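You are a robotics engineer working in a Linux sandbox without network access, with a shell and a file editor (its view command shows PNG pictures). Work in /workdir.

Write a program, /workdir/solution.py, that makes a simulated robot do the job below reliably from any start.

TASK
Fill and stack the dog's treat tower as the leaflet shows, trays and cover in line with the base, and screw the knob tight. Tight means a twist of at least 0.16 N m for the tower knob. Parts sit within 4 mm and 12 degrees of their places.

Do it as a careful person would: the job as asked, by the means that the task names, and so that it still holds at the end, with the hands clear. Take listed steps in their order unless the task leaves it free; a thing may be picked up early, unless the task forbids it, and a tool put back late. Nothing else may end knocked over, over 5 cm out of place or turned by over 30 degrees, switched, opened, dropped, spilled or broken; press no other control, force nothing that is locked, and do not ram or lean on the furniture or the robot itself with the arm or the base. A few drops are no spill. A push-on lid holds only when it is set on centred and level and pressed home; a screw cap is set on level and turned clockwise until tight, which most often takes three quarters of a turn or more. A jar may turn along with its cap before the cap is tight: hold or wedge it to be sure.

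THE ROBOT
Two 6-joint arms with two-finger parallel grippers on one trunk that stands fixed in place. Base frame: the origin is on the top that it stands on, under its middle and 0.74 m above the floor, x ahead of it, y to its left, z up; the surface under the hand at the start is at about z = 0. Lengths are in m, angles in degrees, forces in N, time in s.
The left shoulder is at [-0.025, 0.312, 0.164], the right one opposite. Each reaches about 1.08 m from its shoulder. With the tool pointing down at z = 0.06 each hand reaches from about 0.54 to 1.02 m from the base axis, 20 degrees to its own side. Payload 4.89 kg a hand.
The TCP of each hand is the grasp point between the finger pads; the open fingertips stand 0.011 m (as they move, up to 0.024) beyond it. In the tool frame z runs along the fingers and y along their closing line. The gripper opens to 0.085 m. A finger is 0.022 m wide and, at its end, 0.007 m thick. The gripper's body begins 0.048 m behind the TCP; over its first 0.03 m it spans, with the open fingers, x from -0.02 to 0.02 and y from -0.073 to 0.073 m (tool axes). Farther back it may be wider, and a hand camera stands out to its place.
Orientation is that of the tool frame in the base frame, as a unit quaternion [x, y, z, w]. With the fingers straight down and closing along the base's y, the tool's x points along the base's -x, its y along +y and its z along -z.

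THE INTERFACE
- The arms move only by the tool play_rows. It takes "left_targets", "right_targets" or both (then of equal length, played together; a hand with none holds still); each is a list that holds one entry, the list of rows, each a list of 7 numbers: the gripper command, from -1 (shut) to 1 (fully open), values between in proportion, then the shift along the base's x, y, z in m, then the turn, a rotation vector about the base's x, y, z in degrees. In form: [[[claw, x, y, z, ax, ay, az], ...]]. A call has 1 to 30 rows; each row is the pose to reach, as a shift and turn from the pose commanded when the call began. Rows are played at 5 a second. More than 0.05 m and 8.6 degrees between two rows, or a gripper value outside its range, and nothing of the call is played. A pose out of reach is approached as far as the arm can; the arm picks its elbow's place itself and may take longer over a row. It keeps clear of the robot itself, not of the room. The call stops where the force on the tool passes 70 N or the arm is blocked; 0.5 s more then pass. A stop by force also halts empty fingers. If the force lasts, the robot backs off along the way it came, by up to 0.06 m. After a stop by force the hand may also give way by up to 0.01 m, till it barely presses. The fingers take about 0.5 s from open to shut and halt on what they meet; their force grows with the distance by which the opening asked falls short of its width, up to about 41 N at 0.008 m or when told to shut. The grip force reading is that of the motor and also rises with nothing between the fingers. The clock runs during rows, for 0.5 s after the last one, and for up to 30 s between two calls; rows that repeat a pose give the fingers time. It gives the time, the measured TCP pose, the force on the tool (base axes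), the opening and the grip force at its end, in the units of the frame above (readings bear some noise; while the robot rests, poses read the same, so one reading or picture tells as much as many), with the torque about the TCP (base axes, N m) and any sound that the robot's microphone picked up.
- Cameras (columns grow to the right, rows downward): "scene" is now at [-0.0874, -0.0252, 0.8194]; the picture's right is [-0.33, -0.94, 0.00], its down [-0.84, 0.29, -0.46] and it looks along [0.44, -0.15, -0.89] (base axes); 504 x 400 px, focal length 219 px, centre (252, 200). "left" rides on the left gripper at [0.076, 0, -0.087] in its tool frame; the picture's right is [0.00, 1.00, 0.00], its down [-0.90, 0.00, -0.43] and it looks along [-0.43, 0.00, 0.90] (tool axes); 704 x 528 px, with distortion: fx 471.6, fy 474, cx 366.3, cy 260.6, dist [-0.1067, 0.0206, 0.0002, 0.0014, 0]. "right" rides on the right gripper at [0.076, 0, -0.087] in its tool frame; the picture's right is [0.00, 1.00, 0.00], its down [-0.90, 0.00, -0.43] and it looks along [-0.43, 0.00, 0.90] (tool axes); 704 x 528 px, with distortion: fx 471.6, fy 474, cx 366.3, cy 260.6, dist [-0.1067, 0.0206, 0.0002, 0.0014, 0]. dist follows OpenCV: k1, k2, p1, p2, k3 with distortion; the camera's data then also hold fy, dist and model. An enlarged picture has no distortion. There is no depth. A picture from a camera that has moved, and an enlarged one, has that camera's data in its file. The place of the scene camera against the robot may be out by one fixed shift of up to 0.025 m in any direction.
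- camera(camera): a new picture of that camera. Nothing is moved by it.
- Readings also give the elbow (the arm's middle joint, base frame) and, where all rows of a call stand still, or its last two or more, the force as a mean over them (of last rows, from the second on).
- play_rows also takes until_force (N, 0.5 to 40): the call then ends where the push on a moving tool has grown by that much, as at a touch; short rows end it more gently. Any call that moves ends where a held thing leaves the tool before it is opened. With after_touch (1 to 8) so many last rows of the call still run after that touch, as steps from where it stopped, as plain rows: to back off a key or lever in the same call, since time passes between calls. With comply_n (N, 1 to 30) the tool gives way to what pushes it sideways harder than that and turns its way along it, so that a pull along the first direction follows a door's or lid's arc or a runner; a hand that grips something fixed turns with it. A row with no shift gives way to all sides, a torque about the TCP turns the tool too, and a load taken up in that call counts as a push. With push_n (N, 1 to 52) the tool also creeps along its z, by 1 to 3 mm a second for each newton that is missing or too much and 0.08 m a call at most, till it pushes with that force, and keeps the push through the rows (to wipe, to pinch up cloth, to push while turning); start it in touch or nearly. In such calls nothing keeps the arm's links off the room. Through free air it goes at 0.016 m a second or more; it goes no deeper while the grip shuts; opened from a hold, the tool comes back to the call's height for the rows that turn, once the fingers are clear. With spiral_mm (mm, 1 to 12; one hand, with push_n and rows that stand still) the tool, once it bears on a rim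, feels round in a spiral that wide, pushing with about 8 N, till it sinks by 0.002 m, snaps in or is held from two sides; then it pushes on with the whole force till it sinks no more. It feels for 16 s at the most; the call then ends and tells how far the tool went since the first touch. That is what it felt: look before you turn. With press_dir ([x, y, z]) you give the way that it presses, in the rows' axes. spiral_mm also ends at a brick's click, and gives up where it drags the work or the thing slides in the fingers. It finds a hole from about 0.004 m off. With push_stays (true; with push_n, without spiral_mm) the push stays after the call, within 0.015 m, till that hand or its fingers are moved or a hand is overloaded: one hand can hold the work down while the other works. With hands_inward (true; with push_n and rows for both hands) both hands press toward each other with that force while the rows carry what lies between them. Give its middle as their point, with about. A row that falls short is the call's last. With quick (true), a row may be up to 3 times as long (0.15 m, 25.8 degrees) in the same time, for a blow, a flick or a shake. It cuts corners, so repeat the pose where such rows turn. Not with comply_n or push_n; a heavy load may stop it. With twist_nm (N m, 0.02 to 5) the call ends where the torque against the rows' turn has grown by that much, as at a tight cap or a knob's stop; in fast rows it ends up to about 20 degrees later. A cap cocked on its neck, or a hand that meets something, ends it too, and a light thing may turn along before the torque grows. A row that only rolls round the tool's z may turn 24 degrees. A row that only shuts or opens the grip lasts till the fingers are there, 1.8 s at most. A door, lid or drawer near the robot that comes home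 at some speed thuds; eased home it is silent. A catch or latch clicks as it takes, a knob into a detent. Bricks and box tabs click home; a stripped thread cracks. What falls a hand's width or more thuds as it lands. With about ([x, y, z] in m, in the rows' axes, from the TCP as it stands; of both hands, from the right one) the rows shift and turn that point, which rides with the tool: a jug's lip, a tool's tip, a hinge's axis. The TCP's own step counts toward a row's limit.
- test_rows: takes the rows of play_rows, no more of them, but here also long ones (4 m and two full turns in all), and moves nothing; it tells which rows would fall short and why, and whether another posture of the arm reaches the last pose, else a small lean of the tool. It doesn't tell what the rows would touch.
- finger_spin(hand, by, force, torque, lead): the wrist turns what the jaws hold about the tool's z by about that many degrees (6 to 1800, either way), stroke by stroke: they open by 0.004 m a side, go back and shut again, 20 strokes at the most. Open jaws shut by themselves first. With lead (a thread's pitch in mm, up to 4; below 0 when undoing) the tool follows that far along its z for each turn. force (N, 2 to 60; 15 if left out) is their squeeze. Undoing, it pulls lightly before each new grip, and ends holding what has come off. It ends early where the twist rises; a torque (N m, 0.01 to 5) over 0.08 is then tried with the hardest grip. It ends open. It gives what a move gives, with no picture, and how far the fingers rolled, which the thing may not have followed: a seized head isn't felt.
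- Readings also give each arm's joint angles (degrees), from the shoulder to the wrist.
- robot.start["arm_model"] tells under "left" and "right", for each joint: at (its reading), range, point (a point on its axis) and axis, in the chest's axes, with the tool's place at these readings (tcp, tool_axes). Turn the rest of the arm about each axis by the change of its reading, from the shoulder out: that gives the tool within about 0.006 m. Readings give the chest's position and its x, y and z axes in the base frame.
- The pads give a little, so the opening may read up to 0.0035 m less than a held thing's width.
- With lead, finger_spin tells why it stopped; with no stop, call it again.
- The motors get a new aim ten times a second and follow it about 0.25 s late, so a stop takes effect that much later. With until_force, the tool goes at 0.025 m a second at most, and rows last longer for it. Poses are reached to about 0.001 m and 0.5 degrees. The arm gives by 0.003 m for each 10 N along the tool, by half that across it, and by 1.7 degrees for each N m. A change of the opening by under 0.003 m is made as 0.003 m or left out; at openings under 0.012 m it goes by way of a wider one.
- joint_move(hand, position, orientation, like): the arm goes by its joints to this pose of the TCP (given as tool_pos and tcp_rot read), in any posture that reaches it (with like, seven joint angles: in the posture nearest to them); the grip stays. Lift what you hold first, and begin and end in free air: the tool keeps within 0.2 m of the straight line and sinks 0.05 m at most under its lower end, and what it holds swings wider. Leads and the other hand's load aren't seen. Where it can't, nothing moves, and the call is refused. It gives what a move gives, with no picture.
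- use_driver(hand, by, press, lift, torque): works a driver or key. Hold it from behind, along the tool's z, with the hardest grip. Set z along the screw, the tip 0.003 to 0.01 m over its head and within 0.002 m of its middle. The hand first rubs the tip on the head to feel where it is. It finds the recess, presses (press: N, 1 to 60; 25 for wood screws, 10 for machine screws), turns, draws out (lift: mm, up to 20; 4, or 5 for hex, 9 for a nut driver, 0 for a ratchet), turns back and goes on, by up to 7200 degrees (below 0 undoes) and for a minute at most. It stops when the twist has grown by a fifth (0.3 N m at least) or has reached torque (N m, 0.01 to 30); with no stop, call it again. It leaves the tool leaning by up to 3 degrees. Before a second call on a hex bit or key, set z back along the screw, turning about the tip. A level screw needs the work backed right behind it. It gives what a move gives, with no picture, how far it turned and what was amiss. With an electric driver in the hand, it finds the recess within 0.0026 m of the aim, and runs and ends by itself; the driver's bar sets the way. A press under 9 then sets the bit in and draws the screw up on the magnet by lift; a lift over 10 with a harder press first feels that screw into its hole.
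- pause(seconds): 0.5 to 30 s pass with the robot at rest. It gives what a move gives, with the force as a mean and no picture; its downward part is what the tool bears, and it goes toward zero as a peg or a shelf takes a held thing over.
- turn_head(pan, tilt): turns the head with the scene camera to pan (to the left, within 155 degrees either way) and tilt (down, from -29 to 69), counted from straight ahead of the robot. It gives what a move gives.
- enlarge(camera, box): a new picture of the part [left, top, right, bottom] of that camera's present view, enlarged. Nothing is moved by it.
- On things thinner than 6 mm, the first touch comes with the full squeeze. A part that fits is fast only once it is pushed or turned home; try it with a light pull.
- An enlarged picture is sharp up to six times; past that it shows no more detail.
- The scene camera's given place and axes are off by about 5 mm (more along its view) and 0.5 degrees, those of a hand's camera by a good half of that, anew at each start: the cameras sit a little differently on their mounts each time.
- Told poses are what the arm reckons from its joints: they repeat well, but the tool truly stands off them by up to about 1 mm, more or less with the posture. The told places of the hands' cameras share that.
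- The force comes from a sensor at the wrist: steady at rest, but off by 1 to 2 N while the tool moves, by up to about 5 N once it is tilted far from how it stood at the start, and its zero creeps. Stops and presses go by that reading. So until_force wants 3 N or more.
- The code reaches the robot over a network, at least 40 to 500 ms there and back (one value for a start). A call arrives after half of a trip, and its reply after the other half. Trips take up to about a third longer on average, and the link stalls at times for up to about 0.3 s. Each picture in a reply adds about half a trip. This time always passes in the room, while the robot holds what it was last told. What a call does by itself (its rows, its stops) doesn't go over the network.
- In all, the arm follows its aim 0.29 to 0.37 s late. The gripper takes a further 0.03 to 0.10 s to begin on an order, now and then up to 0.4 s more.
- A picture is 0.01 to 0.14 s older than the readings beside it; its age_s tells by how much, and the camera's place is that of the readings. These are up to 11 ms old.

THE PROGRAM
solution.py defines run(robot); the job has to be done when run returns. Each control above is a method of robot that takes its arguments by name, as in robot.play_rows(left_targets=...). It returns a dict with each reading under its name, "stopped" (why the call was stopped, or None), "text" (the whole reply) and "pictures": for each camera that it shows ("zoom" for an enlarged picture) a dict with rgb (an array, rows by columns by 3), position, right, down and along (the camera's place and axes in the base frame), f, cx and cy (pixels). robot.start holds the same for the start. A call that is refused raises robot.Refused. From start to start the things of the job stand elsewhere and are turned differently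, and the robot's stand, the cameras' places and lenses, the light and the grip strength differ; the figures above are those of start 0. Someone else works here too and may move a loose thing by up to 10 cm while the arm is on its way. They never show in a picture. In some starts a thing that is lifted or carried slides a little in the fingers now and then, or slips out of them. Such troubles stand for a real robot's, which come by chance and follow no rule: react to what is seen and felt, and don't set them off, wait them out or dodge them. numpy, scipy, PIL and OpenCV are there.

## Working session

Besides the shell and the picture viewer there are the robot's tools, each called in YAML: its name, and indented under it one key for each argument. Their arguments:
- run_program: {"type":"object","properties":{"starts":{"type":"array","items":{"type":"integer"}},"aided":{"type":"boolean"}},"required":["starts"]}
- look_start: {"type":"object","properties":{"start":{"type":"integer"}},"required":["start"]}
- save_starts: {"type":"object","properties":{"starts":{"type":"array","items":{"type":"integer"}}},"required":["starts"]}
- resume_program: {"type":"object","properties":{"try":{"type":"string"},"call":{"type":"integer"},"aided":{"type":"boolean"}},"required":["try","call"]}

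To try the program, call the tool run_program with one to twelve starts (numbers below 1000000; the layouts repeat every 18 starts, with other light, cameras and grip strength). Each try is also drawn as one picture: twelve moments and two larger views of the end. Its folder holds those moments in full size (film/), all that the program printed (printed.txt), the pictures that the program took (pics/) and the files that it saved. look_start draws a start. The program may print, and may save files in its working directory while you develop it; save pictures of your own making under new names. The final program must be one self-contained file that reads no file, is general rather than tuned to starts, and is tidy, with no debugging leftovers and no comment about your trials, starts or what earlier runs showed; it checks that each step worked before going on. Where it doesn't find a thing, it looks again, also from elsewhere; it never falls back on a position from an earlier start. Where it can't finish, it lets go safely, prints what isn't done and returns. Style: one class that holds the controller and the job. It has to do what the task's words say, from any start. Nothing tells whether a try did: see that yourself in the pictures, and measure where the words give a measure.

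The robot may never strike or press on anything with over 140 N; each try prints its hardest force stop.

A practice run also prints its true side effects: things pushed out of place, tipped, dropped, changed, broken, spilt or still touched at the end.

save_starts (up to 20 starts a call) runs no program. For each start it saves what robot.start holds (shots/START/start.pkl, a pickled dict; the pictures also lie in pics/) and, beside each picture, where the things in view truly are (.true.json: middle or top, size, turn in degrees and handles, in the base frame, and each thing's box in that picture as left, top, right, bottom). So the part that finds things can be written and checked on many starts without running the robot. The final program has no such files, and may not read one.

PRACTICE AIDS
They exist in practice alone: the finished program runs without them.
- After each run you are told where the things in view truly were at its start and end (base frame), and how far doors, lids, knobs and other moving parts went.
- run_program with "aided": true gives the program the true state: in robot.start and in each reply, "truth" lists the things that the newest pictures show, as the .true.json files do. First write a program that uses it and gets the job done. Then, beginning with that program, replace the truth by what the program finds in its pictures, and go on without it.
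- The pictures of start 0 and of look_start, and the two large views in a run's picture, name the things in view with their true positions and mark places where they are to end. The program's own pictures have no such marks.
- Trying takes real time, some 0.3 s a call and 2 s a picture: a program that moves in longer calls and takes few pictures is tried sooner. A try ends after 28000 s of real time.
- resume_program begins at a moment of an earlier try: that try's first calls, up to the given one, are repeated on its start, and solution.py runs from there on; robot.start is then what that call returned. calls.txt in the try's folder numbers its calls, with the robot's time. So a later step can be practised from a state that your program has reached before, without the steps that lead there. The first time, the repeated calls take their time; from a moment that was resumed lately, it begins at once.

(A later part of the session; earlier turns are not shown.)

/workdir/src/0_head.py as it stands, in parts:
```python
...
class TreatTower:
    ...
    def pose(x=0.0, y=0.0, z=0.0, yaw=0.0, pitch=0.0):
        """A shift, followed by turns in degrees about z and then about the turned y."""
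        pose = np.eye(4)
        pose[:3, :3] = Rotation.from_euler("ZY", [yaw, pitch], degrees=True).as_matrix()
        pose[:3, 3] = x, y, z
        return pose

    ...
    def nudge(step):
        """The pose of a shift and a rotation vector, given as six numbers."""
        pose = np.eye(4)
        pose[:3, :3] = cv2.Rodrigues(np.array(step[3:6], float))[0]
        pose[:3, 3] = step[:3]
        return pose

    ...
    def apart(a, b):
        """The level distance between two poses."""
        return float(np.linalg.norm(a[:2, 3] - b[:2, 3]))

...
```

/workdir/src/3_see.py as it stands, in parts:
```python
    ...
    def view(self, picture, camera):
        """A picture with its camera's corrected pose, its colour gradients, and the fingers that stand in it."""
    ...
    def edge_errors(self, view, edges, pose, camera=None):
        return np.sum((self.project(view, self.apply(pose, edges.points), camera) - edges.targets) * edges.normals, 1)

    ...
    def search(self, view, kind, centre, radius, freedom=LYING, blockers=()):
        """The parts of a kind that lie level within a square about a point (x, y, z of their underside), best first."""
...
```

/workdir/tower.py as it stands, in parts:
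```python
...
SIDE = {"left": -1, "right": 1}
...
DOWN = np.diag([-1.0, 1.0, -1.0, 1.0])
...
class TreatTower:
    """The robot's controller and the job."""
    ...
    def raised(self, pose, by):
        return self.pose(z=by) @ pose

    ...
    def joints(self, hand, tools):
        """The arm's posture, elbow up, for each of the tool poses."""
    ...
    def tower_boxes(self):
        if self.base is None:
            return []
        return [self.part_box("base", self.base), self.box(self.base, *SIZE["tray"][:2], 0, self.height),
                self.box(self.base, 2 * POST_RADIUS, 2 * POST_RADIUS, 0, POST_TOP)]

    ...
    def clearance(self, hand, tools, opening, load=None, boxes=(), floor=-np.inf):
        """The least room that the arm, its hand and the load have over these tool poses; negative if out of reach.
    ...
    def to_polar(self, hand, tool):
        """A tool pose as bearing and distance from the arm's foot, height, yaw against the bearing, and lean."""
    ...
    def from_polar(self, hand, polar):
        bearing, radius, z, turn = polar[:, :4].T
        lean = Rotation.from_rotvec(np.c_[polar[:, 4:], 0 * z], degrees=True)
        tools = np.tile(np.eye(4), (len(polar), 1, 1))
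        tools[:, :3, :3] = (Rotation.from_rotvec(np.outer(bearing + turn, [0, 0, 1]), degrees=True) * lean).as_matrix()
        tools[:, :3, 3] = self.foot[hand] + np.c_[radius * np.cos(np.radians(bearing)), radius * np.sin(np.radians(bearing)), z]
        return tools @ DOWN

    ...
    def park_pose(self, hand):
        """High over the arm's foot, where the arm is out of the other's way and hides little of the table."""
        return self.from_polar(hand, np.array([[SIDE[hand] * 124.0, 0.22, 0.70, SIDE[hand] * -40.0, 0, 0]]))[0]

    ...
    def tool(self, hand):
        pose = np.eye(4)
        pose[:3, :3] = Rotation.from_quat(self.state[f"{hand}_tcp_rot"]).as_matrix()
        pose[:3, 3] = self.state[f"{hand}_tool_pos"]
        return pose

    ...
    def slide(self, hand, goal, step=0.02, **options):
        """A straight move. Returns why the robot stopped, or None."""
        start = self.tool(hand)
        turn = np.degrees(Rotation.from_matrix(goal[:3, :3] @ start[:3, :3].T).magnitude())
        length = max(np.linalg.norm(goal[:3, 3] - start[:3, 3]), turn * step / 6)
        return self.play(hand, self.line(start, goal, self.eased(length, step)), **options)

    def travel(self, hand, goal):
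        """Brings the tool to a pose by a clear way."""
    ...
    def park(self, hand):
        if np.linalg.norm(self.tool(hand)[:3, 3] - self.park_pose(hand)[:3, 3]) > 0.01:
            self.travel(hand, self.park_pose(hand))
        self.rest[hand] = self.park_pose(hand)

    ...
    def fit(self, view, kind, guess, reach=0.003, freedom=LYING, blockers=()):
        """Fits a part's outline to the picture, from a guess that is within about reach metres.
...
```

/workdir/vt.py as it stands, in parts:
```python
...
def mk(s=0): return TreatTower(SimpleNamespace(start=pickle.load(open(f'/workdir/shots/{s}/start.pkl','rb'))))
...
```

```bash
cd /workdir && cat src/2_move.py src/3_see.py && cat solution.py && cat vt.py truth.py geo.py mont.py devlib.py
```

```text
    # ---------------------------------------------------------------- moving

    def tool(self, hand):
        pose = np.eye(4)
        pose[:3, :3] = Rotation.from_quat(self.state[f"{hand}_tcp_rot"]).as_matrix()
        pose[:3, 3] = self.state[f"{hand}_tool_pos"]
        return pose

    def width(self, hand):
        return self.state[f"{hand}_width"]

    def play(self, hand, tools, **options):
        """Plays the tool poses as rows. Returns why the robot stopped, or None."""
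        claw = 2 * self.opening[hand] / FULL_OPENING - 1
        origin = self.tool(hand)
        for first in range(0, len(tools), 30):
            chunk = np.array(tools[first:first + 30])
            turns = Rotation.from_matrix(chunk[:, :3, :3] @ origin[:3, :3].T).as_rotvec(degrees=True)
            jumps = np.flatnonzero(np.linalg.norm(turns, axis=1) > 170)
            if len(jumps):
                cut = first + jumps[0]
                return self.play(hand, tools[first:cut], **options) or self.play(hand, tools[cut:], **options)
            rows = np.c_[np.full(len(chunk), claw), chunk[:, :3, 3] - origin[:3, 3], turns]
            self.state = self.robot.play_rows(**{f"{hand}_targets": [rows.tolist()]}, **options)
            if self.state["stopped"]:
                return self.state["stopped"]
            origin = chunk[-1]
        return None

    @staticmethod
    def eased(length, step):
        """Shares of a way, one for each row, that begin and end gently and keep the rows under a step."""
        count = int(np.ceil(length / step)) + 2
        speeds = np.minimum(np.minimum(np.arange(count) + 0.5, np.arange(count)[::-1] + 0.5) / 2, 1)
        return np.cumsum(speeds) / speeds.sum()

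    def line(self, start, goal, shares):
        turn = Rotation.from_matrix(goal[:3, :3] @ start[:3, :3].T).as_rotvec()
        tools = np.tile(start, (len(shares), 1, 1))
        tools[:, :3, :3] = Rotation.from_rotvec(np.outer(shares, turn)).as_matrix() @ start[:3, :3]
        tools[:, :3, 3] += np.outer(shares, goal[:3, 3] - start[:3, 3])
        return tools

    def slide(self, hand, goal, step=0.02, **options):
        """A straight move. Returns why the robot stopped, or None."""
        start = self.tool(hand)
        turn = np.degrees(Rotation.from_matrix(goal[:3, :3] @ start[:3, :3].T).magnitude())
        length = max(np.linalg.norm(goal[:3, 3] - start[:3, 3]), turn * step / 6)
        return self.play(hand, self.line(start, goal, self.eased(length, step)), **options)

    def travel(self, hand, goal):
        """Brings the tool to a pose by a clear way."""
        way = self.route(hand, self.tool(hand), goal, max(self.opening[hand], self.width(hand)), self.held)
        if way is None:
            raise self.Trouble(f"the {hand} hand has no clear way")
        step = 0.035 if self.held is None else 0.025
        polar = [a + np.outer(self.eased(self.polar_length(a, b), step), b - a) for a, b in zip(way, way[1:])]
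        stopped = self.play(hand, self.from_polar(hand, np.concatenate(polar)))
        if stopped or np.linalg.norm(self.tool(hand)[:3, 3] - goal[:3, 3]) > 0.005:
            raise self.Trouble(f"the {hand} hand didn't get there ({stopped or 'out of reach'})")

    def grip(self, hand, opening):
        """Moves the fingers alone and returns the width that they reach."""
        self.opening[hand] = opening
        self.play(hand, [self.tool(hand)] * 3)
        return self.width(hand)

    def park(self, hand):
        if np.linalg.norm(self.tool(hand)[:3, 3] - self.park_pose(hand)[:3, 3]) > 0.01:
            self.travel(hand, self.park_pose(hand))
        self.rest[hand] = self.park_pose(hand)

    # ---------------------------------------------------------------- seeing

    @staticmethod
    def outline(kind):
        """Points on a part's edges, with their outward normals and the radius to which the edge is rounded.

        An edge with facing 1 shows only from in front of its wall, and one with -1 only from behind it."""
        def oval(x, y, a, b, step):
            angles = np.linspace(0, 2 * np.pi, max(10, int(np.pi * (a + b) / step)), endpoint=False)
            normals = np.c_[np.cos(angles) / a, np.sin(angles) / b]
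            return np.c_[x + a * np.cos(angles), y + b * np.sin(angles), normals / np.linalg.norm(normals, axis=1)[:, None]]

        def oblong(x, a, b, step, corner):
            us, vs = (np.linspace(corner - half, half - corner, int(2 * half / step)) for half in (a, b))
            return np.array([(x + u, side * b, 0, side) for u in us for side in (-1, 1)]
                            + [(x + side * a, v, side, 0) for v in vs for side in (-1, 1)])

        def lobed(core, inside_core, centres, radius, step):
            rim = np.concatenate([oval(x, y, radius, radius, step) for x, y in centres])
            rim = np.concatenate([core, rim[~inside_core(rim)]])
            return rim[np.linalg.norm(rim[:, None, :2] - centres, axis=2).min(1) > radius - 1e-6]

        def bone(x, y, radius, waist, step):
            return lobed(oblong(0, x, waist, step, 0), lambda p: (np.abs(p[:, 0]) < x) & (np.abs(p[:, 1]) < waist),
                         np.array([(i * x, j * y) for i in (-1, 1) for j in (-1, 1)]), radius, step)

        top = SIZE[kind][2]
        if kind == "base":
            plate = oblong(0, 0.115, 0.055, 0.006, 0.003)
            marks = [(0, 0.046, 0.0055, 0.0052)] + [(i * x, y, 0.0023, 0.0031) for i in (-1, 1)
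                                                    for x, y in ((0.003, 0.035), (0.008, 0.040))]
            paws = np.concatenate([oval(x, j * y, a, b, 0.0015) for x, y, a, b in marks for j in (-1, 1)])
            loops = [(plate, top - 0.005, 0.005, -1), (plate, 0.005, 0.005, 1), (paws, top, 0, 0)]
        else:
            holes = [oval(0, 0, 0.0105, 0.0105, 0.003)]
            if kind == "treat":
                rim, holes = bone(0.016, 0.005, 0.007, 0.0075, 0.0015), []
            elif kind == "washer":
                rim, holes = oval(0, 0, 0.019, 0.019, 0.002), [oval(0, 0, 0.0125, 0.0125, 0.003)]
            elif kind == "knob":
                angles = np.radians(np.arange(0, 360, 45))
                rim, holes = lobed(oval(0, 0, 0.018, 0.018, 0.0015), lambda p: np.hypot(p[:, 0], p[:, 1]) < 0.018,
                                   0.015 * np.c_[np.cos(angles), np.sin(angles)], 0.006, 0.0015), []
            else:
                rim = bone(0.085, 0.012, 0.017, 0.0225, 0.003)
                if kind == "tray":
                    holes += [oblong(i * POCKET_X, 0.027, 0.0165, 0.003, 0.003) for i in (-1, 1)]
            loops = [(rim, top, 0, 0), (rim[::2], 0, 0, 1)] + [(hole, top, 0, 0) for hole in holes]
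        table = np.concatenate([np.c_[loop[:, :2], [z] * len(loop), loop[:, 2:], [(0, rounding, facing)] * len(loop)]
                                for loop, z, rounding, facing in loops])
        return SimpleNamespace(points=table[:, :3], normals=table[:, 3:6], rounding=table[:, 6], facing=table[:, 7])

    def view(self, picture, camera):
        """A picture with its camera's corrected pose, its colour gradients, and the fingers that stand in it."""
        told = np.eye(4)
        told[:3, :3] = Rotation.from_matrix(np.c_[picture["right"], picture["down"], picture["along"]]).as_matrix()
        told[:3, 3] = picture["position"]
        tone = cv2.GaussianBlur(np.log(picture["rgb"].astype(np.float32) + 24), (0, 0), 0.8)
        gradient = [cv2.Sobel(tone, cv2.CV_32F, i, 1 - i, scale=0.125) for i in (1, 0)]
        fingers = []
        if camera in SIDE:
            half = self.width(camera) / 2
            tip = np.interp(2 * half, *FINGERTIP)
            for side in (-1, 1):
                fingers += [self.box(self.tool(camera) @ self.pose(y=side * (half + aside)), length, thickness, tip - back, tip - front)
                            for aside, length, thickness, back, front in ((0.004, 0.024, 0.011, 0.045, -0.001),
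                                                                          (0.016, 0.034, 0.036, 0.09, 0.036))]
        return SimpleNamespace(
            rgb=picture["rgb"], tone=tone, gradient=gradient, noise=np.median(np.linalg.norm(gradient[0][::4, ::4], axis=2)),
            told=told, pose=told @ self.nudge(self.mount[camera]), fingers=fingers,
            matrix=np.array([[picture["f"], 0, picture["cx"]], [0, picture.get("fy", picture["f"]), picture["cy"]]]),
            dist=picture.get("dist", np.zeros(5)))

    def look(self, camera):
        return self.view(self.robot.camera(camera=camera)["pictures"][camera], camera)

    @staticmethod
    def project(view, points, camera=None):
        camera = view.pose if camera is None else camera
        local = (points - camera[:3, 3]) @ camera[:3, :3]
        x, y = np.moveaxis(np.clip(local[..., :2] / np.maximum(local[..., 2:], 1e-3), -1.5, 1.5), -1, 0)
        k1, k2, p1, p2, k3 = view.dist
        r = x * x + y * y
        gain = 1 + r * (k1 + r * (k2 + r * k3))
        bent = [x * gain + 2 * p1 * x * y + p2 * (r + 2 * x * x), y * gain + p1 * (r + 2 * y * y) + 2 * p2 * x * y]
        return np.stack(bent, -1) @ view.matrix[:, :2] + view.matrix[:, 2]

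    @staticmethod
    def sample(image, pixels):
        return cv2.remap(image, pixels.astype(np.float32), None, cv2.INTER_LINEAR, borderMode=cv2.BORDER_REPLICATE)

    def in_sight(self, view, points, blockers=()):
        """Which points lie in the picture, with neither a finger nor one of the boxes in front of them."""
        pixels = self.project(view, points)
        seen = np.all((pixels > 3) & (pixels < np.array(view.rgb.shape[1::-1]) - 4), -1)
        for middle, half in (*view.fingers, *blockers):
            eye = (view.pose[:3, 3] - middle[:3, 3]) @ middle[:3, :3]
            rays = (points - view.pose[:3, 3]) @ middle[:3, :3] + 1e-12
            near, far = (-np.sign(rays) * half - eye) / rays, (np.sign(rays) * half - eye) / rays
            seen &= np.maximum(near.max(-1), 0) > np.minimum(far.min(-1), 0.995)
        return seen

    def match_edges(self, view, kind, pose, reach, blockers):
        """For each visible point of a part's outline, the picture's edge across it within reach pixels."""
        outline = self.outlines[kind]
        rays = outline.points - self.apply(np.linalg.inv(pose), view.pose[None, :3, 3])
        tangents = np.cross([0, 0, 1], outline.normals)
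        across = np.cross(rays, tangents)
        points = outline.points + across * (outline.rounding / np.linalg.norm(across, axis=1))[:, None]
        shown = outline.facing * np.sum(rays * outline.normals, 1) <= 0
        seen = shown & self.in_sight(view, self.apply(pose, points), blockers)
        if seen.sum() < 12:
            return None
        pixels = self.project(view, self.apply(pose, points[seen]))
        along = self.project(view, self.apply(pose, points[seen] + 0.001 * tangents[seen])) - pixels
        normals = along[:, ::-1] * [1, -1] / np.linalg.norm(along, axis=1)[:, None]
        steps = np.arange(-reach - 0.5, reach + 0.51, 0.5)
        gx, gy = (self.sample(g, pixels[:, None] + steps[:, None] * normals[:, None]) for g in view.gradient)
        nx, ny = normals.T[:, :, None, None]
        strength = np.linalg.norm(gx * nx + gy * ny, axis=2)
        sharp = (strength - 1.5 * np.linalg.norm(gx * ny - gy * nx, axis=2))[:, 1:-1] / view.noise
        before, middle, after = strength[:, :-2], strength[:, 1:-1], strength[:, 2:]
        peaks = (middle > before) & (middle >= after) & (sharp > 1.2)
        merit = peaks * np.clip(sharp, 0, 25) ** 0.5 * np.exp(-0.5 * (steps[1:-1] / (0.6 * reach)) ** 2)
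        best = np.arange(len(pixels)), merit.argmax(1)
        curve = np.minimum(before[best] - 2 * middle[best] + after[best], -1e-9)
        offsets = steps[1:-1][best[1]] + 0.25 * np.clip((before[best] - after[best]) / curve, -1, 1)
        weights = peaks[best] * np.clip(sharp[best] / 6, 0, 1) * np.where(outline.facing[seen] > 0, 0.3, 1)
        return SimpleNamespace(points=points[seen], normals=normals, targets=pixels + offsets[:, None] * normals,
                               offsets=offsets, weights=weights, main=outline.facing[seen] <= 0, share=seen.sum() / shown.sum())

    def edge_errors(self, view, edges, pose, camera=None):
        return np.sum((self.project(view, self.apply(pose, edges.points), camera) - edges.targets) * edges.normals, 1)

    def fit(self, view, kind, guess, reach=0.003, freedom=LYING, blockers=()):
        """Fits a part's outline to the picture, from a guess that is within about reach metres.

        freedom tells how far, in metres and radians, the part may be off the guess along and about its axes.
        The result has the pose, the share of the outline in sight and the share of that which matches; or it is None."""
        pixel = np.linalg.norm(guess[:3, 3] - view.pose[:3, 3]) / view.matrix[0, 0]
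        freedom, shares = np.array(freedom), np.zeros(6)
        fine = max(1.5, 0.0006 / pixel)
        for span in np.geomspace(max(reach / pixel, fine), fine, 5):
            edges = self.match_edges(view, kind, guess @ self.nudge(shares * freedom), np.ceil(2 * span) / 2, blockers)
            if edges is None:
                return None
            for scale in (0.6 * span, 0.35 * span):
                errors, *nearby = (self.edge_errors(view, edges, guess @ self.nudge((shares + step) * freedom))
                                   for step in np.r_[np.zeros((1, 6)), 0.01 * np.eye(6)])
                slopes = (np.array(nearby) - errors) / 0.01
                weighted = slopes * edges.weights / (1 + (errors / scale) ** 2) / (4 * scale**2)
                shares -= np.linalg.solve(weighted @ slopes.T + np.eye(6), weighted @ errors + shares)
        pose = guess @ self.nudge(shares * freedom)
        hits = (np.abs(self.edge_errors(view, edges, pose)) < 0.7 * fine) * np.minimum(2 * edges.weights, 1)
        return SimpleNamespace(kind=kind, pose=pose, score=hits[edges.main].sum() / max(edges.main.sum(), 12),
                               share=edges.share, edges=edges)

    def search(self, view, kind, centre, radius, freedom=LYING, blockers=()):
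        """The parts of a kind that lie level within a square about a point (x, y, z of their underside), best first."""
        length, _, height = SIZE[kind]
        cell = 0.0025 if length > 0.1 else 0.0012
        margin = int(length * 0.6 / cell) + 3
        count = int(radius / cell) + margin
        xs = np.arange(-count, count + 1) * cell
        plane = np.stack(np.broadcast_arrays(xs, xs[:, None], height), -1) + centre
        blur = 0.4 * cell * view.matrix[0, 0] / np.linalg.norm(view.pose[:3, 3] - centre)
        flat = self.sample(cv2.GaussianBlur(view.tone, (0, 0), blur), self.project(view, plane))
        gx, gy = (cv2.Sobel(flat, cv2.CV_32F, i, 1 - i, scale=0.125) for i in (1, 0))
        field = np.sum((gx + 1j * gy) ** 2, 2)
        field *= self.in_sight(view, plane, blockers) / (np.abs(field) + 0.035**2)
        field = cv2.GaussianBlur(np.dstack([field.real, field.imag]).astype(np.float32), (0, 0), 0.6)

        outline = self.outlines[kind]
        points, normals = (array[outline.facing <= 0] @ [1, 1j, 0] for array in (outline.points, outline.normals))
        points += normals * outline.rounding[outline.facing <= 0]
        yaws = np.arange(0, SYMMETRY[kind], 3 if length > 0.1 else 7.5)
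        scores = []
        for turn in np.exp(1j * np.radians(yaws)):
            stencil = np.zeros((2 * margin + 1,) * 2, complex)
            cells = np.round(points * turn / cell) + margin * (1 + 1j)
            np.add.at(stencil, (cells.imag.astype(int), cells.real.astype(int)), (normals * turn) ** 2 / len(points))
            scores.append(cv2.matchTemplate(field, np.dstack([stencil.real, stencil.imag]).astype(np.float32), cv2.TM_CCORR))
        best, found = np.max(scores, 0), []
        for _ in range(14 if kind == "treat" else 6):
            row, column = np.unravel_index(best.argmax(), best.shape)
            if best[row, column] < 0.13:
                break
            cv2.circle(best, (int(column), int(row)), int(0.02 / cell), 0, -1)
            yaw = yaws[np.argmax([score[row, column] for score in scores])]
            guess = self.pose(*np.add(centre, [xs[column + margin], xs[row + margin], 0]), yaw)
            part = self.fit(view, kind, guess, 1.6 * cell, freedom, blockers)
            if part is not None and part.score > GOOD_FIT and part.share > 0.45:
                part.colour = self.colour(view, part)
                found.append(part)
        return sorted(found, key=lambda part: -part.score)

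    def colour(self, view, part):
        spots = {"base": (0.08, 0.03), "tray": (0.092, 0.012), "cover": (0.06, 0.012), "treat": (0.015, 0.005),
                 "washer": (0.011, 0.011), "knob": (0.007, 0.007)}[part.kind]
        points = self.apply(part.pose, [(i * spots[0], j * spots[1], SIZE[part.kind][2]) for i in (-1, 1) for j in (-1, 1)])
        points = points[self.in_sight(view, points)]
        if not len(points):
            return None
        pixels = self.project(view, points)[:, None] + [(i, j) for i in (-1, 0, 1) for j in (-1, 0, 1)]
        return np.median(self.sample(view.rgb, pixels), (0, 1))

import sys,os,time,pickle; sys.path.insert(0,'/workdir')
from tower import *
def run(robot):
    T=TreatTower(robot); log=[]
    for h in SIDE: T.slide(h,T.raised(T.tool(h),0.45-T.tool(h)[2,3]),0.04)
    for h in ('right','left'): T.park(h)
    robot.turn_head(pan=0,tilt=62)
    TR=robot.camera(camera='scene')['truth']
    get=lambda n:[T.pose(*t['centre'][:2],0,t['yaw']) for t in TR if n in t['name']][0]
    T.base=get('base'); T.leaflet=T.pose(0.54,0,0,-90)
    for h,n in (('right','blue'),('left','teal')):
        P=get(n); x,y=P[:2,3]; b=np.degrees(np.arctan2(y-T.foot[h][1],x-0.06))
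        for z,lean,yaws in ((0.2,0,(-135,-45,45,135)),(0.075,0,(135,45,-45,-135)),(0.1,25,(-120,0,120)),(0.1,-20,(120,0,-120))):
            for yaw in yaws:
                t=T.pose(x,y,0.023,b-SIDE[h]*20+yaw,lean)@T.pose(z=z)@DOWN
                try: T.travel(h,t)
                except T.Trouble as e: print(z,lean,yaw,e); continue
                r=robot.camera(camera=h); log.append(dict(tag=n,hand=h,pic=r['pictures'][h],truth=r.get('truth'),state={k:v for k,v in T.state.items() if k not in ('pictures','text')},key=(z,lean,yaw),aim=t))
        T.slide(h,T.raised(T.tool(h),0.1)); T.park(h)
    pickle.dump(log,open('log.pkl','wb'))
import pickle,numpy as np,time,sys
from types import SimpleNamespace
from tower import *
def mk(s=0): return TreatTower(SimpleNamespace(start=pickle.load(open(f'/workdir/shots/{s}/start.pkl','rb'))))
def kind_of(n):
    for k in SIZE:
        if k in n: return k
def settool(T,h,tool,w=0.085):
    T.state=dict(T.state); T.state[h+'_tool_pos']=tool[:3,3]; T.state[h+'_tcp_rot']=Rotation.from_matrix(tool[:3,:3]).as_quat(); T.state[h+'_width']=w
def draw(T,v,parts,k=1):
    im=cv2.resize(v.rgb,None,fx=k,fy=k,interpolation=cv2.INTER_CUBIC)
    for p in parts:
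        uv=T.project(v,T.apply(p.pose,p.edges.points)); e=np.abs(T.edge_errors(v,p.edges,p.pose))
        for (a,b),x,w in zip(uv,e,p.edges.weights): cv2.circle(im,(int(((a+.5)*k-.5)*16),int(((b+.5)*k-.5)*16)),10,(0,255,0) if x<1.2 and w>0.1 else (255,0,255),-1,cv2.LINE_AA,4)
    return im
import json,pickle
def truth(s):
    T={}
    for c in ['scene','left','right']:
        for t in json.load(open(f'/workdir/shots/{s}/pics/000_{c}.true.json'))['things']:
            T[(t['name'],tuple(t['centre']))]=t
    return list(T.values())
import numpy as np, cv2
def project(P,X):
    X=np.asarray(X,float)-P['position']
    x,y,z=X@P['right'],X@P['down'],X@P['along']
    x,y=x/z,y/z
    if 'dist' in P:
        k1,k2,p1,p2,k3=P['dist']; r=x*x+y*y; g=1+k1*r+k2*r*r+k3*r**3
        x,y=x*g+2*p1*x*y+p2*(r+2*x*x),y*g+p1*(r+2*y*y)+2*p2*x*y
    return np.stack([P['f']*x+P['cx'],P.get('fy',P['f'])*y+P['cy']],-1)
def rect(P,c,u,v,hu,hv,res):
    a=np.arange(-hu,hu+1e-9,res); b=np.arange(-hv,hv+1e-9,res)
    X=np.array(c)+a[None,:,None]*np.array(u)+b[:,None,None]*np.array(v)
    m=project(P,X).astype(np.float32)
    return cv2.remap(P['rgb'],m[...,0],m[...,1],cv2.INTER_CUBIC)
def grid(im,hu,hv,res,step=0.005):
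    im=im.copy()
    for a in np.arange(-int(hu/step),int(hu/step)+1):
        for b in np.arange(-int(hv/step),int(hv/step)+1):
            p=(int(round((a*step+hu)/res)),int(round((b*step+hv)/res)))
            cv2.circle(im,p,2 if a%2==0 and b%2==0 else 1,(255,255,0) if a and b else (255,0,0),-1)
    return im
import pickle,sys,numpy as np,cv2
def mont(imgs,out,cols=3,w=528,tags=None):
    h=int(w*528/704)
    rows=(len(imgs)+cols-1)//cols
    M=np.zeros((rows*h,cols*w,3),np.uint8)
    for i,im in enumerate(imgs):
        k=min(w/im.shape[1],h/im.shape[0])
        im=cv2.resize(im,(int(im.shape[1]*k),int(im.shape[0]*k)),interpolation=cv2.INTER_AREA if k<1 else cv2.INTER_CUBIC)
        if tags: cv2.putText(im,str(tags[i]),(4,14),0,0.5,(0,255,0),1,cv2.LINE_AA)
        M[(i//cols)*h:(i//cols)*h+im.shape[0],(i%cols)*w:(i%cols)*w+im.shape[1]]=im
    cv2.imwrite(out,M[...,::-1])
if __name__=='__main__':
    L=pickle.load(open(sys.argv[1],'rb'))
    idx=[int(a) for a in sys.argv[2:]] or range(len(L))
    mont([L[i]['pic']['rgb'] for i in idx],'/workdir/pics/a.png',tags=[f"{i} {L[i]['tag']}" for i in idx])
import numpy as np, pickle
from scipy.spatial.transform import Rotation as Rot
DOWN=np.diag([-1.,1,-1])
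def rz(a): return Rot.from_euler('z',a,degrees=True).as_matrix()
def ry(a): return Rot.from_euler('y',a,degrees=True).as_matrix()
def rx(a): return Rot.from_euler('x',a,degrees=True).as_matrix()
CAM=np.array([0.076,0,-0.087]); ALONG=np.array([-0.4313,0,0.9023])
class Dev:
    def __init__(s,robot):
        s.r=robot; s.last=robot.start; s.g={'left':1,'right':1}; s.log=[]
    def pose(s,h): return np.array(s.last[h+'_tool_pos']),Rot.from_quat(s.last[h+'_tcp_rot']).as_matrix()
    def keep(s,r):
        if 'left_tool_pos' in r: s.last=r
        if r.get('stopped'): print('STOPPED',r['stopped'])
        return r
    def go(s,h,p,R=None,g=None,step=0.04,**kw):
        p0,R0=s.pose(h); R=R0 if R is None else R
        if g is not None: s.g[h]=g
        d=np.array(p)-p0; w=Rot.from_matrix(R@R0.T).as_rotvec(degrees=True)
        n=int(max(1,np.ceil(np.linalg.norm(d)/step),np.ceil(np.linalg.norm(w)/8)))
        done=0
        while done<n:
            k=min(30,n-done)
            rows=[[s.g[h],*(d*(i+1)/n),*(w*(i+1)/n)] for i in range(k)]
            r=s.keep(s.r.play_rows(**{h+'_targets':[np.array(rows).tolist()]},**kw)); done+=k
        p1,R1=s.pose(h)
        e=np.linalg.norm(p1-p)
        if e>0.003 and not kw: print('short',h,np.round(p,3),np.round(p1,3),[l for l in r['text'].split('\n') if 'short' in l])
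        return r
    def view(s,h,t,dist,yaw,tilt=0,**kw):
        R=rz(yaw)@ry(tilt)@DOWN
        p=np.array(t)-R@(CAM+ALONG*dist)
        return s.go(h,p,R,**kw)
    def pic(s,h,tag='',box=None):
        r=s.r.camera(camera=h) if box is None else s.r.enlarge(camera=h,box=box)
        P=r['pictures'][h if box is None else 'zoom']
        s.log.append(dict(tag=tag,hand=h,pic=P,truth=r.get('truth'),state={k:v for k,v in s.last.items() if k not in('pictures','text')}))
        return P
    def save(s,n='log.pkl'): pickle.dump(s.log,open(n,'wb'))
```

```bash
cd /workdir && cat > cal1.py <<'E'
from vt import *
from mont import mont
np.set_printoptions(precision=2,suppress=True,linewidth=160)
def joint(T,views,kind,P0,m0=np.zeros(6),prior=True,df=False):
    m=m0.copy(); P=P0
    E=[]
    for v in views:
        v.pose=v.told@T.nudge(m)
        p=T.fit(v,kind,P,0.008,(0.01,0.01,0.01,0.02,0.02,0.1))
        p=T.fit(v,kind,p.pose,0.002,(0.01,0.01,0.01,0.02,0.02,0.1))
        E.append(p.edges)
    def res(x):
        r=[T.edge_errors(v,e,P0@T.nudge([*x[6:9],0,0,x[9]]),v.told@T.nudge(x[:6]))*np.sqrt(e.weights*e.main) for v,e in zip(views,E)]
        return np.concatenate(r+[x[:3]/0.004*3,x[3:6]/0.007*3])
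    s=least_squares(res,np.zeros(10),loss='soft_l1',f_scale=0.4,x_scale=0.001)
    return s.x,np.sqrt(np.mean(s.fun**2)),E
for s in (7,11):
    L=pickle.load(open(f'runs/009_start{s}/log.pkl','rb')); T=mk(s)
    for h in ('right','left'):
        V=[];K=[];Ps=[]
        for e in L:
            if e['hand']!=h: continue
            T.state=e['state']; V.append(T.view(e['pic'],h)); K.append(e['key'])
            t=[t for t in e['truth'] if e['tag'] in t['name']][0]; Ps.append(T.pose(*t['centre'][:2],0,t['yaw']))
        keep=[i for i,P in enumerate(Ps) if T.apart(P,Ps[-1])<0.002]
        if len(keep)<len(Ps): print('moved',keep)
        print(s,h,len(V))
        for name,sel in (('all',lambda k:True),('flat',lambda k:k[1]==0),('high',lambda k:k[0]==0.2),('low',lambda k:k[0]==0.075),('tilt',lambda k:k[1]!=0),('low+tilt',lambda k:k[0]<0.2)):
            idx=[i for i in keep if sel(K[i])]
            if len(idx)<2: continue
            x,r,E=joint(T,[V[i] for i in idx],'tray',Ps[-1])
            print('  %-8s'%name,len(idx),x[:3]*1e3,np.degrees(x[3:6]),'part',x[6:9]*1e3,'%.2f'%np.degrees(x[9]),'rms %.2f'%r)
E
python3 cal1.py
```

```text
7 right 14
  all      14 [-1.83  0.   -1.55] [-0.14 -0.26 -0.34] part [0.22 0.98 0.35] 0.22 rms 0.55
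  flat     8 [-1.31 -0.41 -0.73] [-0.13 -0.41 -0.01] part [ 0.19  0.95 -0.51] -0.15 rms 0.54
  high     4 [-3.5  -0.88 -0.15] [-0.17 -0.    0.01] part [ 0.24  0.96 -1.19] -0.06 rms 0.58
  low      4 [-1.48 -0.63 -0.75] [-0.21 -0.36 -0.02] part [ 0.18  0.95 -0.43] -0.11 rms 0.48
  tilt     6 [-1.87 -0.15 -1.63] [-0.2  -0.25 -0.38] part [0.26 1.01 0.35] 0.26 rms 0.55
  low+tilt 10 [-1.74 -0.38 -1.51] [-0.25 -0.28 -0.36] part [0.21 0.98 0.32] 0.23 rms 0.53
moved [5, 6, 7, 8, 9, 10]
7 left 11
  all      6 [ 0.19 -2.69 -1.79] [-0.25  0.09 -0.34] part [-0.12 -1.64 -0.01] 0.25 rms 0.63
  flat     3 [ 0.8  -3.15 -0.37] [-0.22 -0.1  -0.04] part [ 0.56 -1.64 -1.8 ] -0.07 rms 0.48
  low      3 [ 0.8  -3.15 -0.37] [-0.22 -0.1  -0.04] part [ 0.56 -1.64 -1.8 ] -0.07 rms 0.48
  tilt     3 [ 0.06 -1.72 -2.4 ] [ 0.01  0.19 -0.66] part [-0.71 -1.43  0.74] 0.55 rms 0.55
  low+tilt 6 [ 0.19 -2.69 -1.79] [-0.25  0.09 -0.34] part [-0.12 -1.64 -0.01] 0.25 rms 0.63
11 right 14
  all      14 [-1.59 -4.15  4.  ] [-0.2  -0.1  -0.19] part [-0.05  0.41  0.2 ] 0.42 rms 2.28
  flat     8 [-1.07 -1.91 -0.19] [-0.16 -0.22 -0.04] part [-0.06  0.44  4.8 ] 0.24 rms 2.87
  high     4 [-1.29 -0.86 -0.68] [-0.01 -0.18 -0.05] part [-0.06  0.41  5.42] 0.27 rms 0.45
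  low      4 [-1.1 -1.8  0. ] [-0.08 -0.22 -0.01] part [-0.05  0.47  4.54] 0.22 rms 4.14
  tilt     6 [-1.79 -4.41  4.08] [-0.25 -0.07 -0.17] part [-0.05  0.35  0.2 ] 0.39 rms 0.47
  low+tilt 10 [-1.31 -3.88  3.95] [-0.12 -0.18 -0.2 ] part [-0.04  0.42  0.22] 0.41 rms 2.69
11 left 14
  all      14 [ 2.09 -0.36 -3.06] [ 0.04  0.01 -0.19] part [1.08 0.01 0.14] 0.14 rms 0.47
  flat     8 [ 2.44 -1.87  0.14] [ 0.04 -0.08 -0.05] part [ 1.04 -0.06 -3.34] -0.01 rms 0.41
  high     4 [ 2.62 -2.21 -0.22] [-0.04 -0.11 -0.06] part [ 1.08 -0.05 -3.29] -0.03 rms 0.40
  low      4 [ 2.66 -1.94  0.12] [-0.   -0.15 -0.03] part [ 1.02 -0.06 -3.22] -0.04 rms 0.41
  tilt     6 [ 1.93 -0.19 -3.14] [ 0.08  0.03 -0.22] part [1.13 0.09 0.18] 0.17 rms 0.49
  low+tilt 10 [ 2.43 -0.31 -3.04] [ 0.05 -0.09 -0.22] part [1.09 0.03 0.16] 0.15 rms 0.49
```

```bash
cd /workdir
cat > solution.py <<'E'
import sys,os,time,pickle; sys.path.insert(0,'/workdir')
from tower import *
def run(robot):
    T=TreatTower(robot); log=[]; tests=[]
    for h in SIDE: T.slide(h,T.raised(T.tool(h),0.45-T.tool(h)[2,3]),0.04)
    for h in ('right','left'): T.park(h)
    robot.turn_head(pan=0,tilt=62)
    TR=robot.camera(camera='scene')['truth']
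    get=lambda n:[T.pose(*t['centre'][:2],0,t['yaw']) for t in TR if n in t['name']][0]
    T.base=get('base'); T.leaflet=T.pose(0.54,0,0,-90)
    rng=np.random.default_rng(int(abs(T.base[0,3])*1e4))
    for h in ('right','left'):
        P=T.base; x,y=P[:2,3]; b=np.degrees(np.arctan2(y-T.foot[h][1],x-0.06))
        for z,lean,side,yaws in ((0.2,0,0,(-135,-45,45,135)),(0.07,-30,0.055,(135,45,-45,-135)),(0.08,-10,0.09,(-135,-45,45,135)),(0.19,25,0,(120,0,-120))):
            for yaw in yaws:
                t=T.pose(x,y,0.024,b-SIDE[h]*20+yaw)@T.pose(x=-side,pitch=lean)@T.pose(z=z)@DOWN
                c=T.clearance(h,t[None],0.085,None,T.tower_boxes(),0.03)
                if c<0.012: print(h,z,lean,yaw,'room %.3f'%c); continue
                try: T.travel(h,t)
                except T.Trouble as e: print(z,lean,yaw,e); continue
                r=robot.camera(camera=h); log.append(dict(tag='base',hand=h,pic=r['pictures'][h],truth=r.get('truth'),state={k:v for k,v in T.state.items() if k not in ('pictures','text')},key=(z,lean,yaw),aim=t))
        T.travel(h,T.from_polar(h,np.array([[SIDE[h]*10,0.42,0.3,0,0,0]]))[0])
        start=T.tool(h); a=T.to_polar(h,start); n=0
        while n<170:
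            p=np.array([SIDE[h]*rng.uniform(-90,130),rng.uniform(0.2,0.42) if n%4 else rng.uniform(0.3,0.95),rng.uniform(0.02,0.3),rng.uniform(-200,200),*(rng.normal(size=2)*14)])
            g=T.from_polar(h,p[None])
            c=T.clearance(h,g,0.085)
            if c<-0.03 or (c>0.04 and rng.uniform()<0.7): continue
            tools=T.from_polar(h,np.linspace(a,p,16)[1:])
            rows=np.c_[np.ones(15),tools[:,:3,3]-start[:3,3],Rotation.from_matrix(tools[:,:3,:3]@start[:3,:3].T).as_rotvec(degrees=True)]
            n+=1
            try: r=robot.test_rows(**{h+'_targets':[rows.tolist()]})
            except robot.Refused as e: tests.append(dict(hand=h,tools=tools,p=p,text='REFUSED '+str(e))); continue
            tests.append(dict(hand=h,tools=tools,p=p,text=r['text'],keys={k:v for k,v in r.items() if k not in('text','pictures','truth')}))
        T.park(h)
    pickle.dump(log,open('log.pkl','wb')); pickle.dump(tests,open('tests.pkl','wb'))
E
```

```text
(no output)
```

run_program:
  starts: [7,11]
  aided: true

```text
start 7: the program ran to its end; ended at 188 s after 414 calls; force stops 0; side effects: none; picture: runs/010_start7/film.png
truly, at the start (base frame, m): tower base middle [0.333, 0.122, 0.077], turned -92.0 degrees; blue swing tray middle [0.371, -0.152, 0.012], turned -82.0 degrees; beige bone treat middle [0.222, 0.065, 0.008], turned -90.0 degrees; beige bone treat middle [0.161, -0.039, 0.008], turned -121.0 degrees; yellow swing tray middle [0.183, 0.301, 0.012], turned 68.0 degrees; red bone treat middle [0.286, -0.222, 0.008], turned -121.0 degrees; red bone treat middle [0.572, -0.09, 0.008], turned 85.0 degrees; purple swing tray middle [0.486, -0.308, 0.012], turned -3.0 degrees; green bone treat middle [0.459,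 -0.166, 0.008], turned 21.0 degrees; green bone treat middle [0.468, -0.225, 0.008], turned -140.0 degrees; teal swing tray middle [0.339, 0.38, 0.012], turned -85.0 degrees; brown bone treat middle [0.266, -0.108, 0.008], turned 24.0 degrees; brown bone treat middle [0.492, 0.056, 0.008], turned -36.0 degrees; orange tower cover middle [0.566, 0.47, 0.006], turned -172.0 degrees; thick washer middle [0.465, 0.242, 0.005], turned -180.0 degrees; tower knob middle [0.522, 0.135, 0.014], turned -68.0 degrees
truly, at the end (base frame, m): tower base middle [0.333, 0.122, 0.077], turned -92.0 degrees; blue swing tray middle [0.371, -0.152, 0.012], turned -82.0 degrees; beige bone treat middle [0.222, 0.065, 0.008], turned -90.0 degrees; beige bone treat middle [0.161, -0.039, 0.008], turned -121.0 degrees; yellow swing tray middle [0.183, 0.301, 0.012], turned 68.0 degrees; red bone treat middle [0.286, -0.222, 0.008], turned -121.0 degrees; red bone treat middle [0.572, -0.09, 0.008], turned 85.0 degrees; purple swing tray middle [0.486, -0.308, 0.012], turned -3.0 degrees; green bone treat middle [0.459, -0.166, 0.008], turned 21.0 degrees; green bone treat middle [0.468, -0.225, 0.008], turned -140.0 degrees; teal swing tray middle [0.339, 0.38, 0.012], turned -85.0 degrees; brown bone treat middle [0.266, -0.108, 0.008], turned 24.0 degrees; brown bone treat middle [0.492, 0.056, 0.008], turned -36.0 degrees; orange tower cover middle [0.566, 0.47, 0.006], turned -172.0 degrees; thick washer middle [0.465, 0.242, 0.005], turned -180.0 degrees; tower knob middle [0.522, 0.135, 0.014], turned -68.0 degrees
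left 0.07 -30 -45 room 0.005

start 11: the program ran to its end; ended at 193 s after 407 calls; force stops 0; side effects: none; picture: runs/010_start11/film.png
truly, at the start (base frame, m): tower base middle [0.185, 0.103, 0.077], turned -180.0 degrees; blue swing tray middle [0.382, -0.204, 0.012], turned -85.0 degrees; beige bone treat middle [0.65, -0.225, 0.008], turned -117.0 degrees; beige bone treat middle [0.441, 0.249, 0.008], turned 70.0 degrees; yellow swing tray middle [0.19, 0.298, 0.012], turned -166.0 degrees; red bone treat middle [0.472, -0.198, 0.008], turned -166.0 degrees; red bone treat middle [0.411, -0.383, 0.008], turned 19.0 degrees; purple swing tray middle [0.268, -0.254, 0.012], turned -89.0 degrees; green bone treat middle [0.115, -0.26, 0.008], turned 159.0 degrees; green bone treat middle [0.491, -0.063, 0.008], turned 83.0 degrees; teal swing tray middle [0.356, 0.333, 0.012], turned -87.0 degrees; brown bone treat middle [0.663, -0.311, 0.008], turned 120.0 degrees; brown bone treat middle [0.236, -0.051, 0.008], turned -131.0 degrees; orange tower cover middle [0.511, 0.42, 0.006], turned -155.0 degrees; thick washer middle [0.3, -0.007, 0.005], turned 168.0 degrees; tower knob middle [0.419, -0.049, 0.014], turned -139.0 degrees
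truly, at the end (base frame, m): tower base middle [0.185, 0.103, 0.077], turned -180.0 degrees; blue swing tray middle [0.382, -0.204, 0.012], turned -85.0 degrees; beige bone treat middle [0.65, -0.225, 0.008], turned -117.0 degrees; beige bone treat middle [0.441, 0.249, 0.008], turned 70.0 degrees; yellow swing tray middle [0.19, 0.298, 0.012], turned -166.0 degrees; red bone treat middle [0.472, -0.198, 0.008], turned -166.0 degrees; red bone treat middle [0.411, -0.383, 0.008], turned 19.0 degrees; purple swing tray middle [0.268, -0.254, 0.012], turned -89.0 degrees; green bone treat middle [0.115, -0.26, 0.008], turned 159.0 degrees; green bone treat middle [0.491, -0.063, 0.008], turned 83.0 degrees; teal swing tray middle [0.356, 0.333, 0.012], turned -87.0 degrees; brown bone treat middle [0.663, -0.311, 0.008], turned 120.0 degrees; brown bone treat middle [0.236, -0.051, 0.008], turned -131.0 degrees; orange tower cover middle [0.511, 0.42, 0.006], turned -155.0 degrees; thick washer middle [0.3, -0.007, 0.005], turned 168.0 degrees; tower knob middle [0.419, -0.049, 0.014], turned -139.0 degrees
right 0.07 -30 -45 room -0.055
right 0.08 -10 -45 room -0.003
right 0.19 25 120 room -0.017
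left 0.07 -30 45 room -0.015
left 0.07 -30 -45 room -0.040
left 0.08 -10 45 room -0.006
```

```bash
cd /workdir && cat > t1.py <<'E'
from vt import *
import re,collections
C=collections.Counter()
for s in (7,11):
    L=pickle.load(open(f'runs/010_start{s}/tests.pkl','rb'))
    for e in L: C[re.sub(r'-?\d+(\.\d+)?','#',e['text'])[:330]]+=1
for k,v in C.most_common(12): print(v,repr(k))
print(L[0].get('keys'))
E
python3 t1.py
```

```text
457 'every row is in reach'
27 'right hand would fall short: row #, # (row #: joint # at its end (# is at the shoulder); short by # m and # degrees; another posture of the arm reaches the last pose)'
18 'right hand would fall short: row #, #, # (row #: joint # at its end (# is at the shoulder); short by # m and # degrees; another posture of the arm reaches the last pose)'
17 'left hand would fall short: row #, #, # (row #: joint # at its end (# is at the shoulder); short by # m and # degrees; another posture of the arm reaches the last pose)'
14 "right hand would fall short: row # (row #: the arm would meet the robot's body; short by # m and # degrees; no clear posture reaches the last pose from here; it does with the tool turned by [#, #, #] degrees about the base axes)"
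13 'right hand would fall short: row #, #, #, # (row #: joint # at its end (# is at the shoulder); short by # m and # degrees; another posture of the arm reaches the last pose)'
12 "left hand would fall short: row # (row #: the arm would meet the robot's body; short by # m and # degrees; no clear posture reaches the last pose from here; it does with the tool turned by [#, #, #] degrees about the base axes)"
11 'left hand would fall short: row #, # (row #: joint # at its end (# is at the shoulder); short by # m and # degrees; another posture of the arm reaches the last pose)'
10 'right hand would fall short: row # (row #: joint # at its end (# is at the shoulder); short by # m and # degrees; another posture of the arm reaches the last pose)'
9 'left hand would fall short: row #, #, #, # (row #: joint # at its end (# is at the shoulder); short by # m and # degrees; another posture of the arm reaches the last pose)'
8 "right hand would fall short: row #, #, # (row #: the arm would meet the robot's body; short by # m and # degrees; another posture of the arm reaches the last pose)"
7 "left hand would fall short: row #, #, #, #, # (row #: the arm would meet the robot's body; short by # m and # degrees; another posture of the arm reaches the last pose)"
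{'stopped': None, 'every row is in reach': ''}
```

```bash
cd /workdir && cat > t2.py <<'E'
from vt import *
import re,collections
np.set_printoptions(precision=3,suppress=True,linewidth=170)
R=[]
for s in (7,11):
    L=pickle.load(open(f'runs/010_start{s}/tests.pkl','rb')); T=mk(s)
    for h in SIDE: T.rest[h]=T.park_pose(h)
    for e in L:
        m=re.search(r'\(row (\d+): ([^;]*);',e['text'])
        first=int(m.group(1)) if m else 99
        h=e['hand']
        for i,t in enumerate(e['tools']):
            if i+1>first: break
            R.append((h,T.clearance(h,t[None],0.085),i+1==first,m.group(2)[:28] if i+1==first else '',T.to_polar(h,t),T.joints(h,t[None]),t))
bad=[r for r in R if r[2]]
print(len(R),len(bad),collections.Counter(r[3] for r in bad))
for r in sorted(bad,key=lambda r:-r[1])[:30]: print(r[0],'%.3f'%r[1],r[3],r[4],'roll %.0f head %.0f'%(r[5].roll[0],r[5].heading[0]))
ok=np.array([r[1] for r in R if not r[2]]); print(np.histogram(ok,[-2,-.5,-.04,-.03,-.02,-.01,0,.01,.02,1]))
print(np.histogram([r[1] for r in bad],[-2,-.5,-.04,-.03,-.02,-.01,0,.01,.02,1]))
pickle.dump(R,open('/tmp/R.pkl','wb'))
E
python3 t2.py; python3 -c "
import pickle;s=pickle.load(open('/workdir/shots/7/start.pkl','rb'));print(s['arm_model']['left']['range'],s['arm_model']['right']['range'])"
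```

```text
9775 223 Counter({'joint 6 at its end (1 is at ': 122, 'the arm would meet the robot': 97, 'the arm would meet the other': 3, 'joint 3 at its end (1 is at ': 1})
right 0.115 joint 6 at its end (1 is at  [ -67.088    0.394    0.213 -115.931   13.795   17.535] roll 85 head -100
right 0.115 joint 6 at its end (1 is at  [  -3.63     0.387    0.266 -166.884  -13.473   13.215] roll 134 head -37
right 0.112 joint 6 at its end (1 is at  [ 59.949   0.398   0.215 130.837 -21.285  13.491] roll -158 head 30
left 0.111 joint 6 at its end (1 is at  [ 51.751   0.321   0.227 118.272  -0.846  14.511] roll -81 head 89
right 0.111 joint 6 at its end (1 is at  [ -22.903    0.336    0.268 -147.735   -5.658   15.916] roll 110 head -60
left 0.107 joint 6 at its end (1 is at  [ 59.245   0.403   0.03  118.752   8.211  10.244] roll -92 head 85
right 0.107 joint 6 at its end (1 is at  [ -41.473    0.39     0.283 -132.704   -6.439    8.976] roll 105 head -69
right 0.107 joint 6 at its end (1 is at  [ -53.       0.819    0.236 -118.108    6.552   12.211] roll 107 head -65
right 0.106 joint 6 at its end (1 is at  [ 67.135   0.355   0.212 130.456 -12.423   6.254] roll -159 head 38
right 0.105 joint 6 at its end (1 is at  [   4.202    0.327    0.133 -179.142   -7.751    4.383] roll 147 head -27
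right 0.105 joint 6 at its end (1 is at  [ -48.2      0.313    0.155 -133.272   -2.833   11.247] roll 98 head -84
right 0.104 joint 6 at its end (1 is at  [ -33.552    0.377    0.25  -140.217  -16.059    1.144] roll 113 head -60
left 0.104 joint 6 at its end (1 is at  [ -67.853    0.322    0.201 -123.751    2.79   -11.35 ] roll 155 head -37
left 0.103 joint 6 at its end (1 is at  [ 61.207   0.381   0.166 120.072  19.806   4.884] roll -94 head 86
left 0.103 joint 6 at its end (1 is at  [ -62.521    0.348    0.273 -132.524    7.26     1.218] roll 160 head -35
right 0.102 joint 6 at its end (1 is at  [ 63.56    0.365   0.233 128.439  -4.007  -5.061] roll -154 head 38
left 0.102 joint 6 at its end (1 is at  [ -66.601    0.644    0.218 -135.513    4.727   -3.237] roll 150 head -52
right 0.099 joint 6 at its end (1 is at  [-78.72    0.302   0.283 -97.933   7.361   0.399] roll 69 head -108
right 0.099 joint 6 at its end (1 is at  [ -60.157    0.309    0.115 -124.654   -2.076    5.023] roll 94 head -90
right 0.097 joint 6 at its end (1 is at  [ -55.647    0.295    0.268 -121.895  -15.755    0.204] roll 94 head -84
right 0.097 joint 6 at its end (1 is at  [ -39.213    0.372    0.231 -138.98     4.689    3.618] roll 117 head -61
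left 0.096 joint 6 at its end (1 is at  [ 53.196   0.396   0.1   130.883  -4.71   16.975] roll -102 head 84
left 0.095 joint 6 at its end (1 is at  [ -64.554    0.37     0.183 -138.578   -2.116   -3.534] roll 159 head -44
right 0.095 joint 6 at its end (1 is at  [ 66.348   0.391   0.295 124.355   2.219  -1.778] roll -144 head 47
right 0.095 joint 6 at its end (1 is at  [ 65.86    0.329   0.272 135.41    0.281   1.606] roll -159 head 42
right 0.095 joint 6 at its end (1 is at  [-81.781   0.431   0.263 -94.153   4.27   -1.937] roll 77 head -99
right 0.094 joint 6 at its end (1 is at  [120.379   0.241   0.271  76.491  -4.87    3.518] roll -108 head 89
right 0.093 joint 6 at its end (1 is at  [ -20.99     0.429    0.246 -152.387   -2.086   -6.278] roll 136 head -37
left 0.091 joint 6 at its end (1 is at  [ 61.31    0.274   0.196 114.986   1.223   4.806] roll -81 head 95
right 0.090 joint 6 at its end (1 is at  [ -59.768    0.245    0.214 -116.802  -13.383   -5.119] roll 90 head -87
(array([  27,    0,    0,   14,   29,   53,   88,  122, 9219]), array([-2.  , -0.5 , -0.04, -0.03, -0.02, -0.01,  0.  ,  0.01,  0.02,  1.  ]))
(array([28,  5,  7, 50, 13, 10, 12,  8, 90]), array([-2.  , -0.5 , -0.04, -0.03, -0.02, -0.01,  0.  ,  0.01,  0.02,  1.  ]))
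[[-170.0, 170.0], [-95.0, 112.0], [0.0, 0.0], [2.0, 164.0], [-66.0, 273.0], [-170.0, 170.0], [-175.0, 175.0]] [[-170.0, 170.0], [-95.0, 112.0], [0.0, 0.0], [2.0, 164.0], [-66.0, 273.0], [-170.0, 170.0], [-175.0, 175.0]]
```

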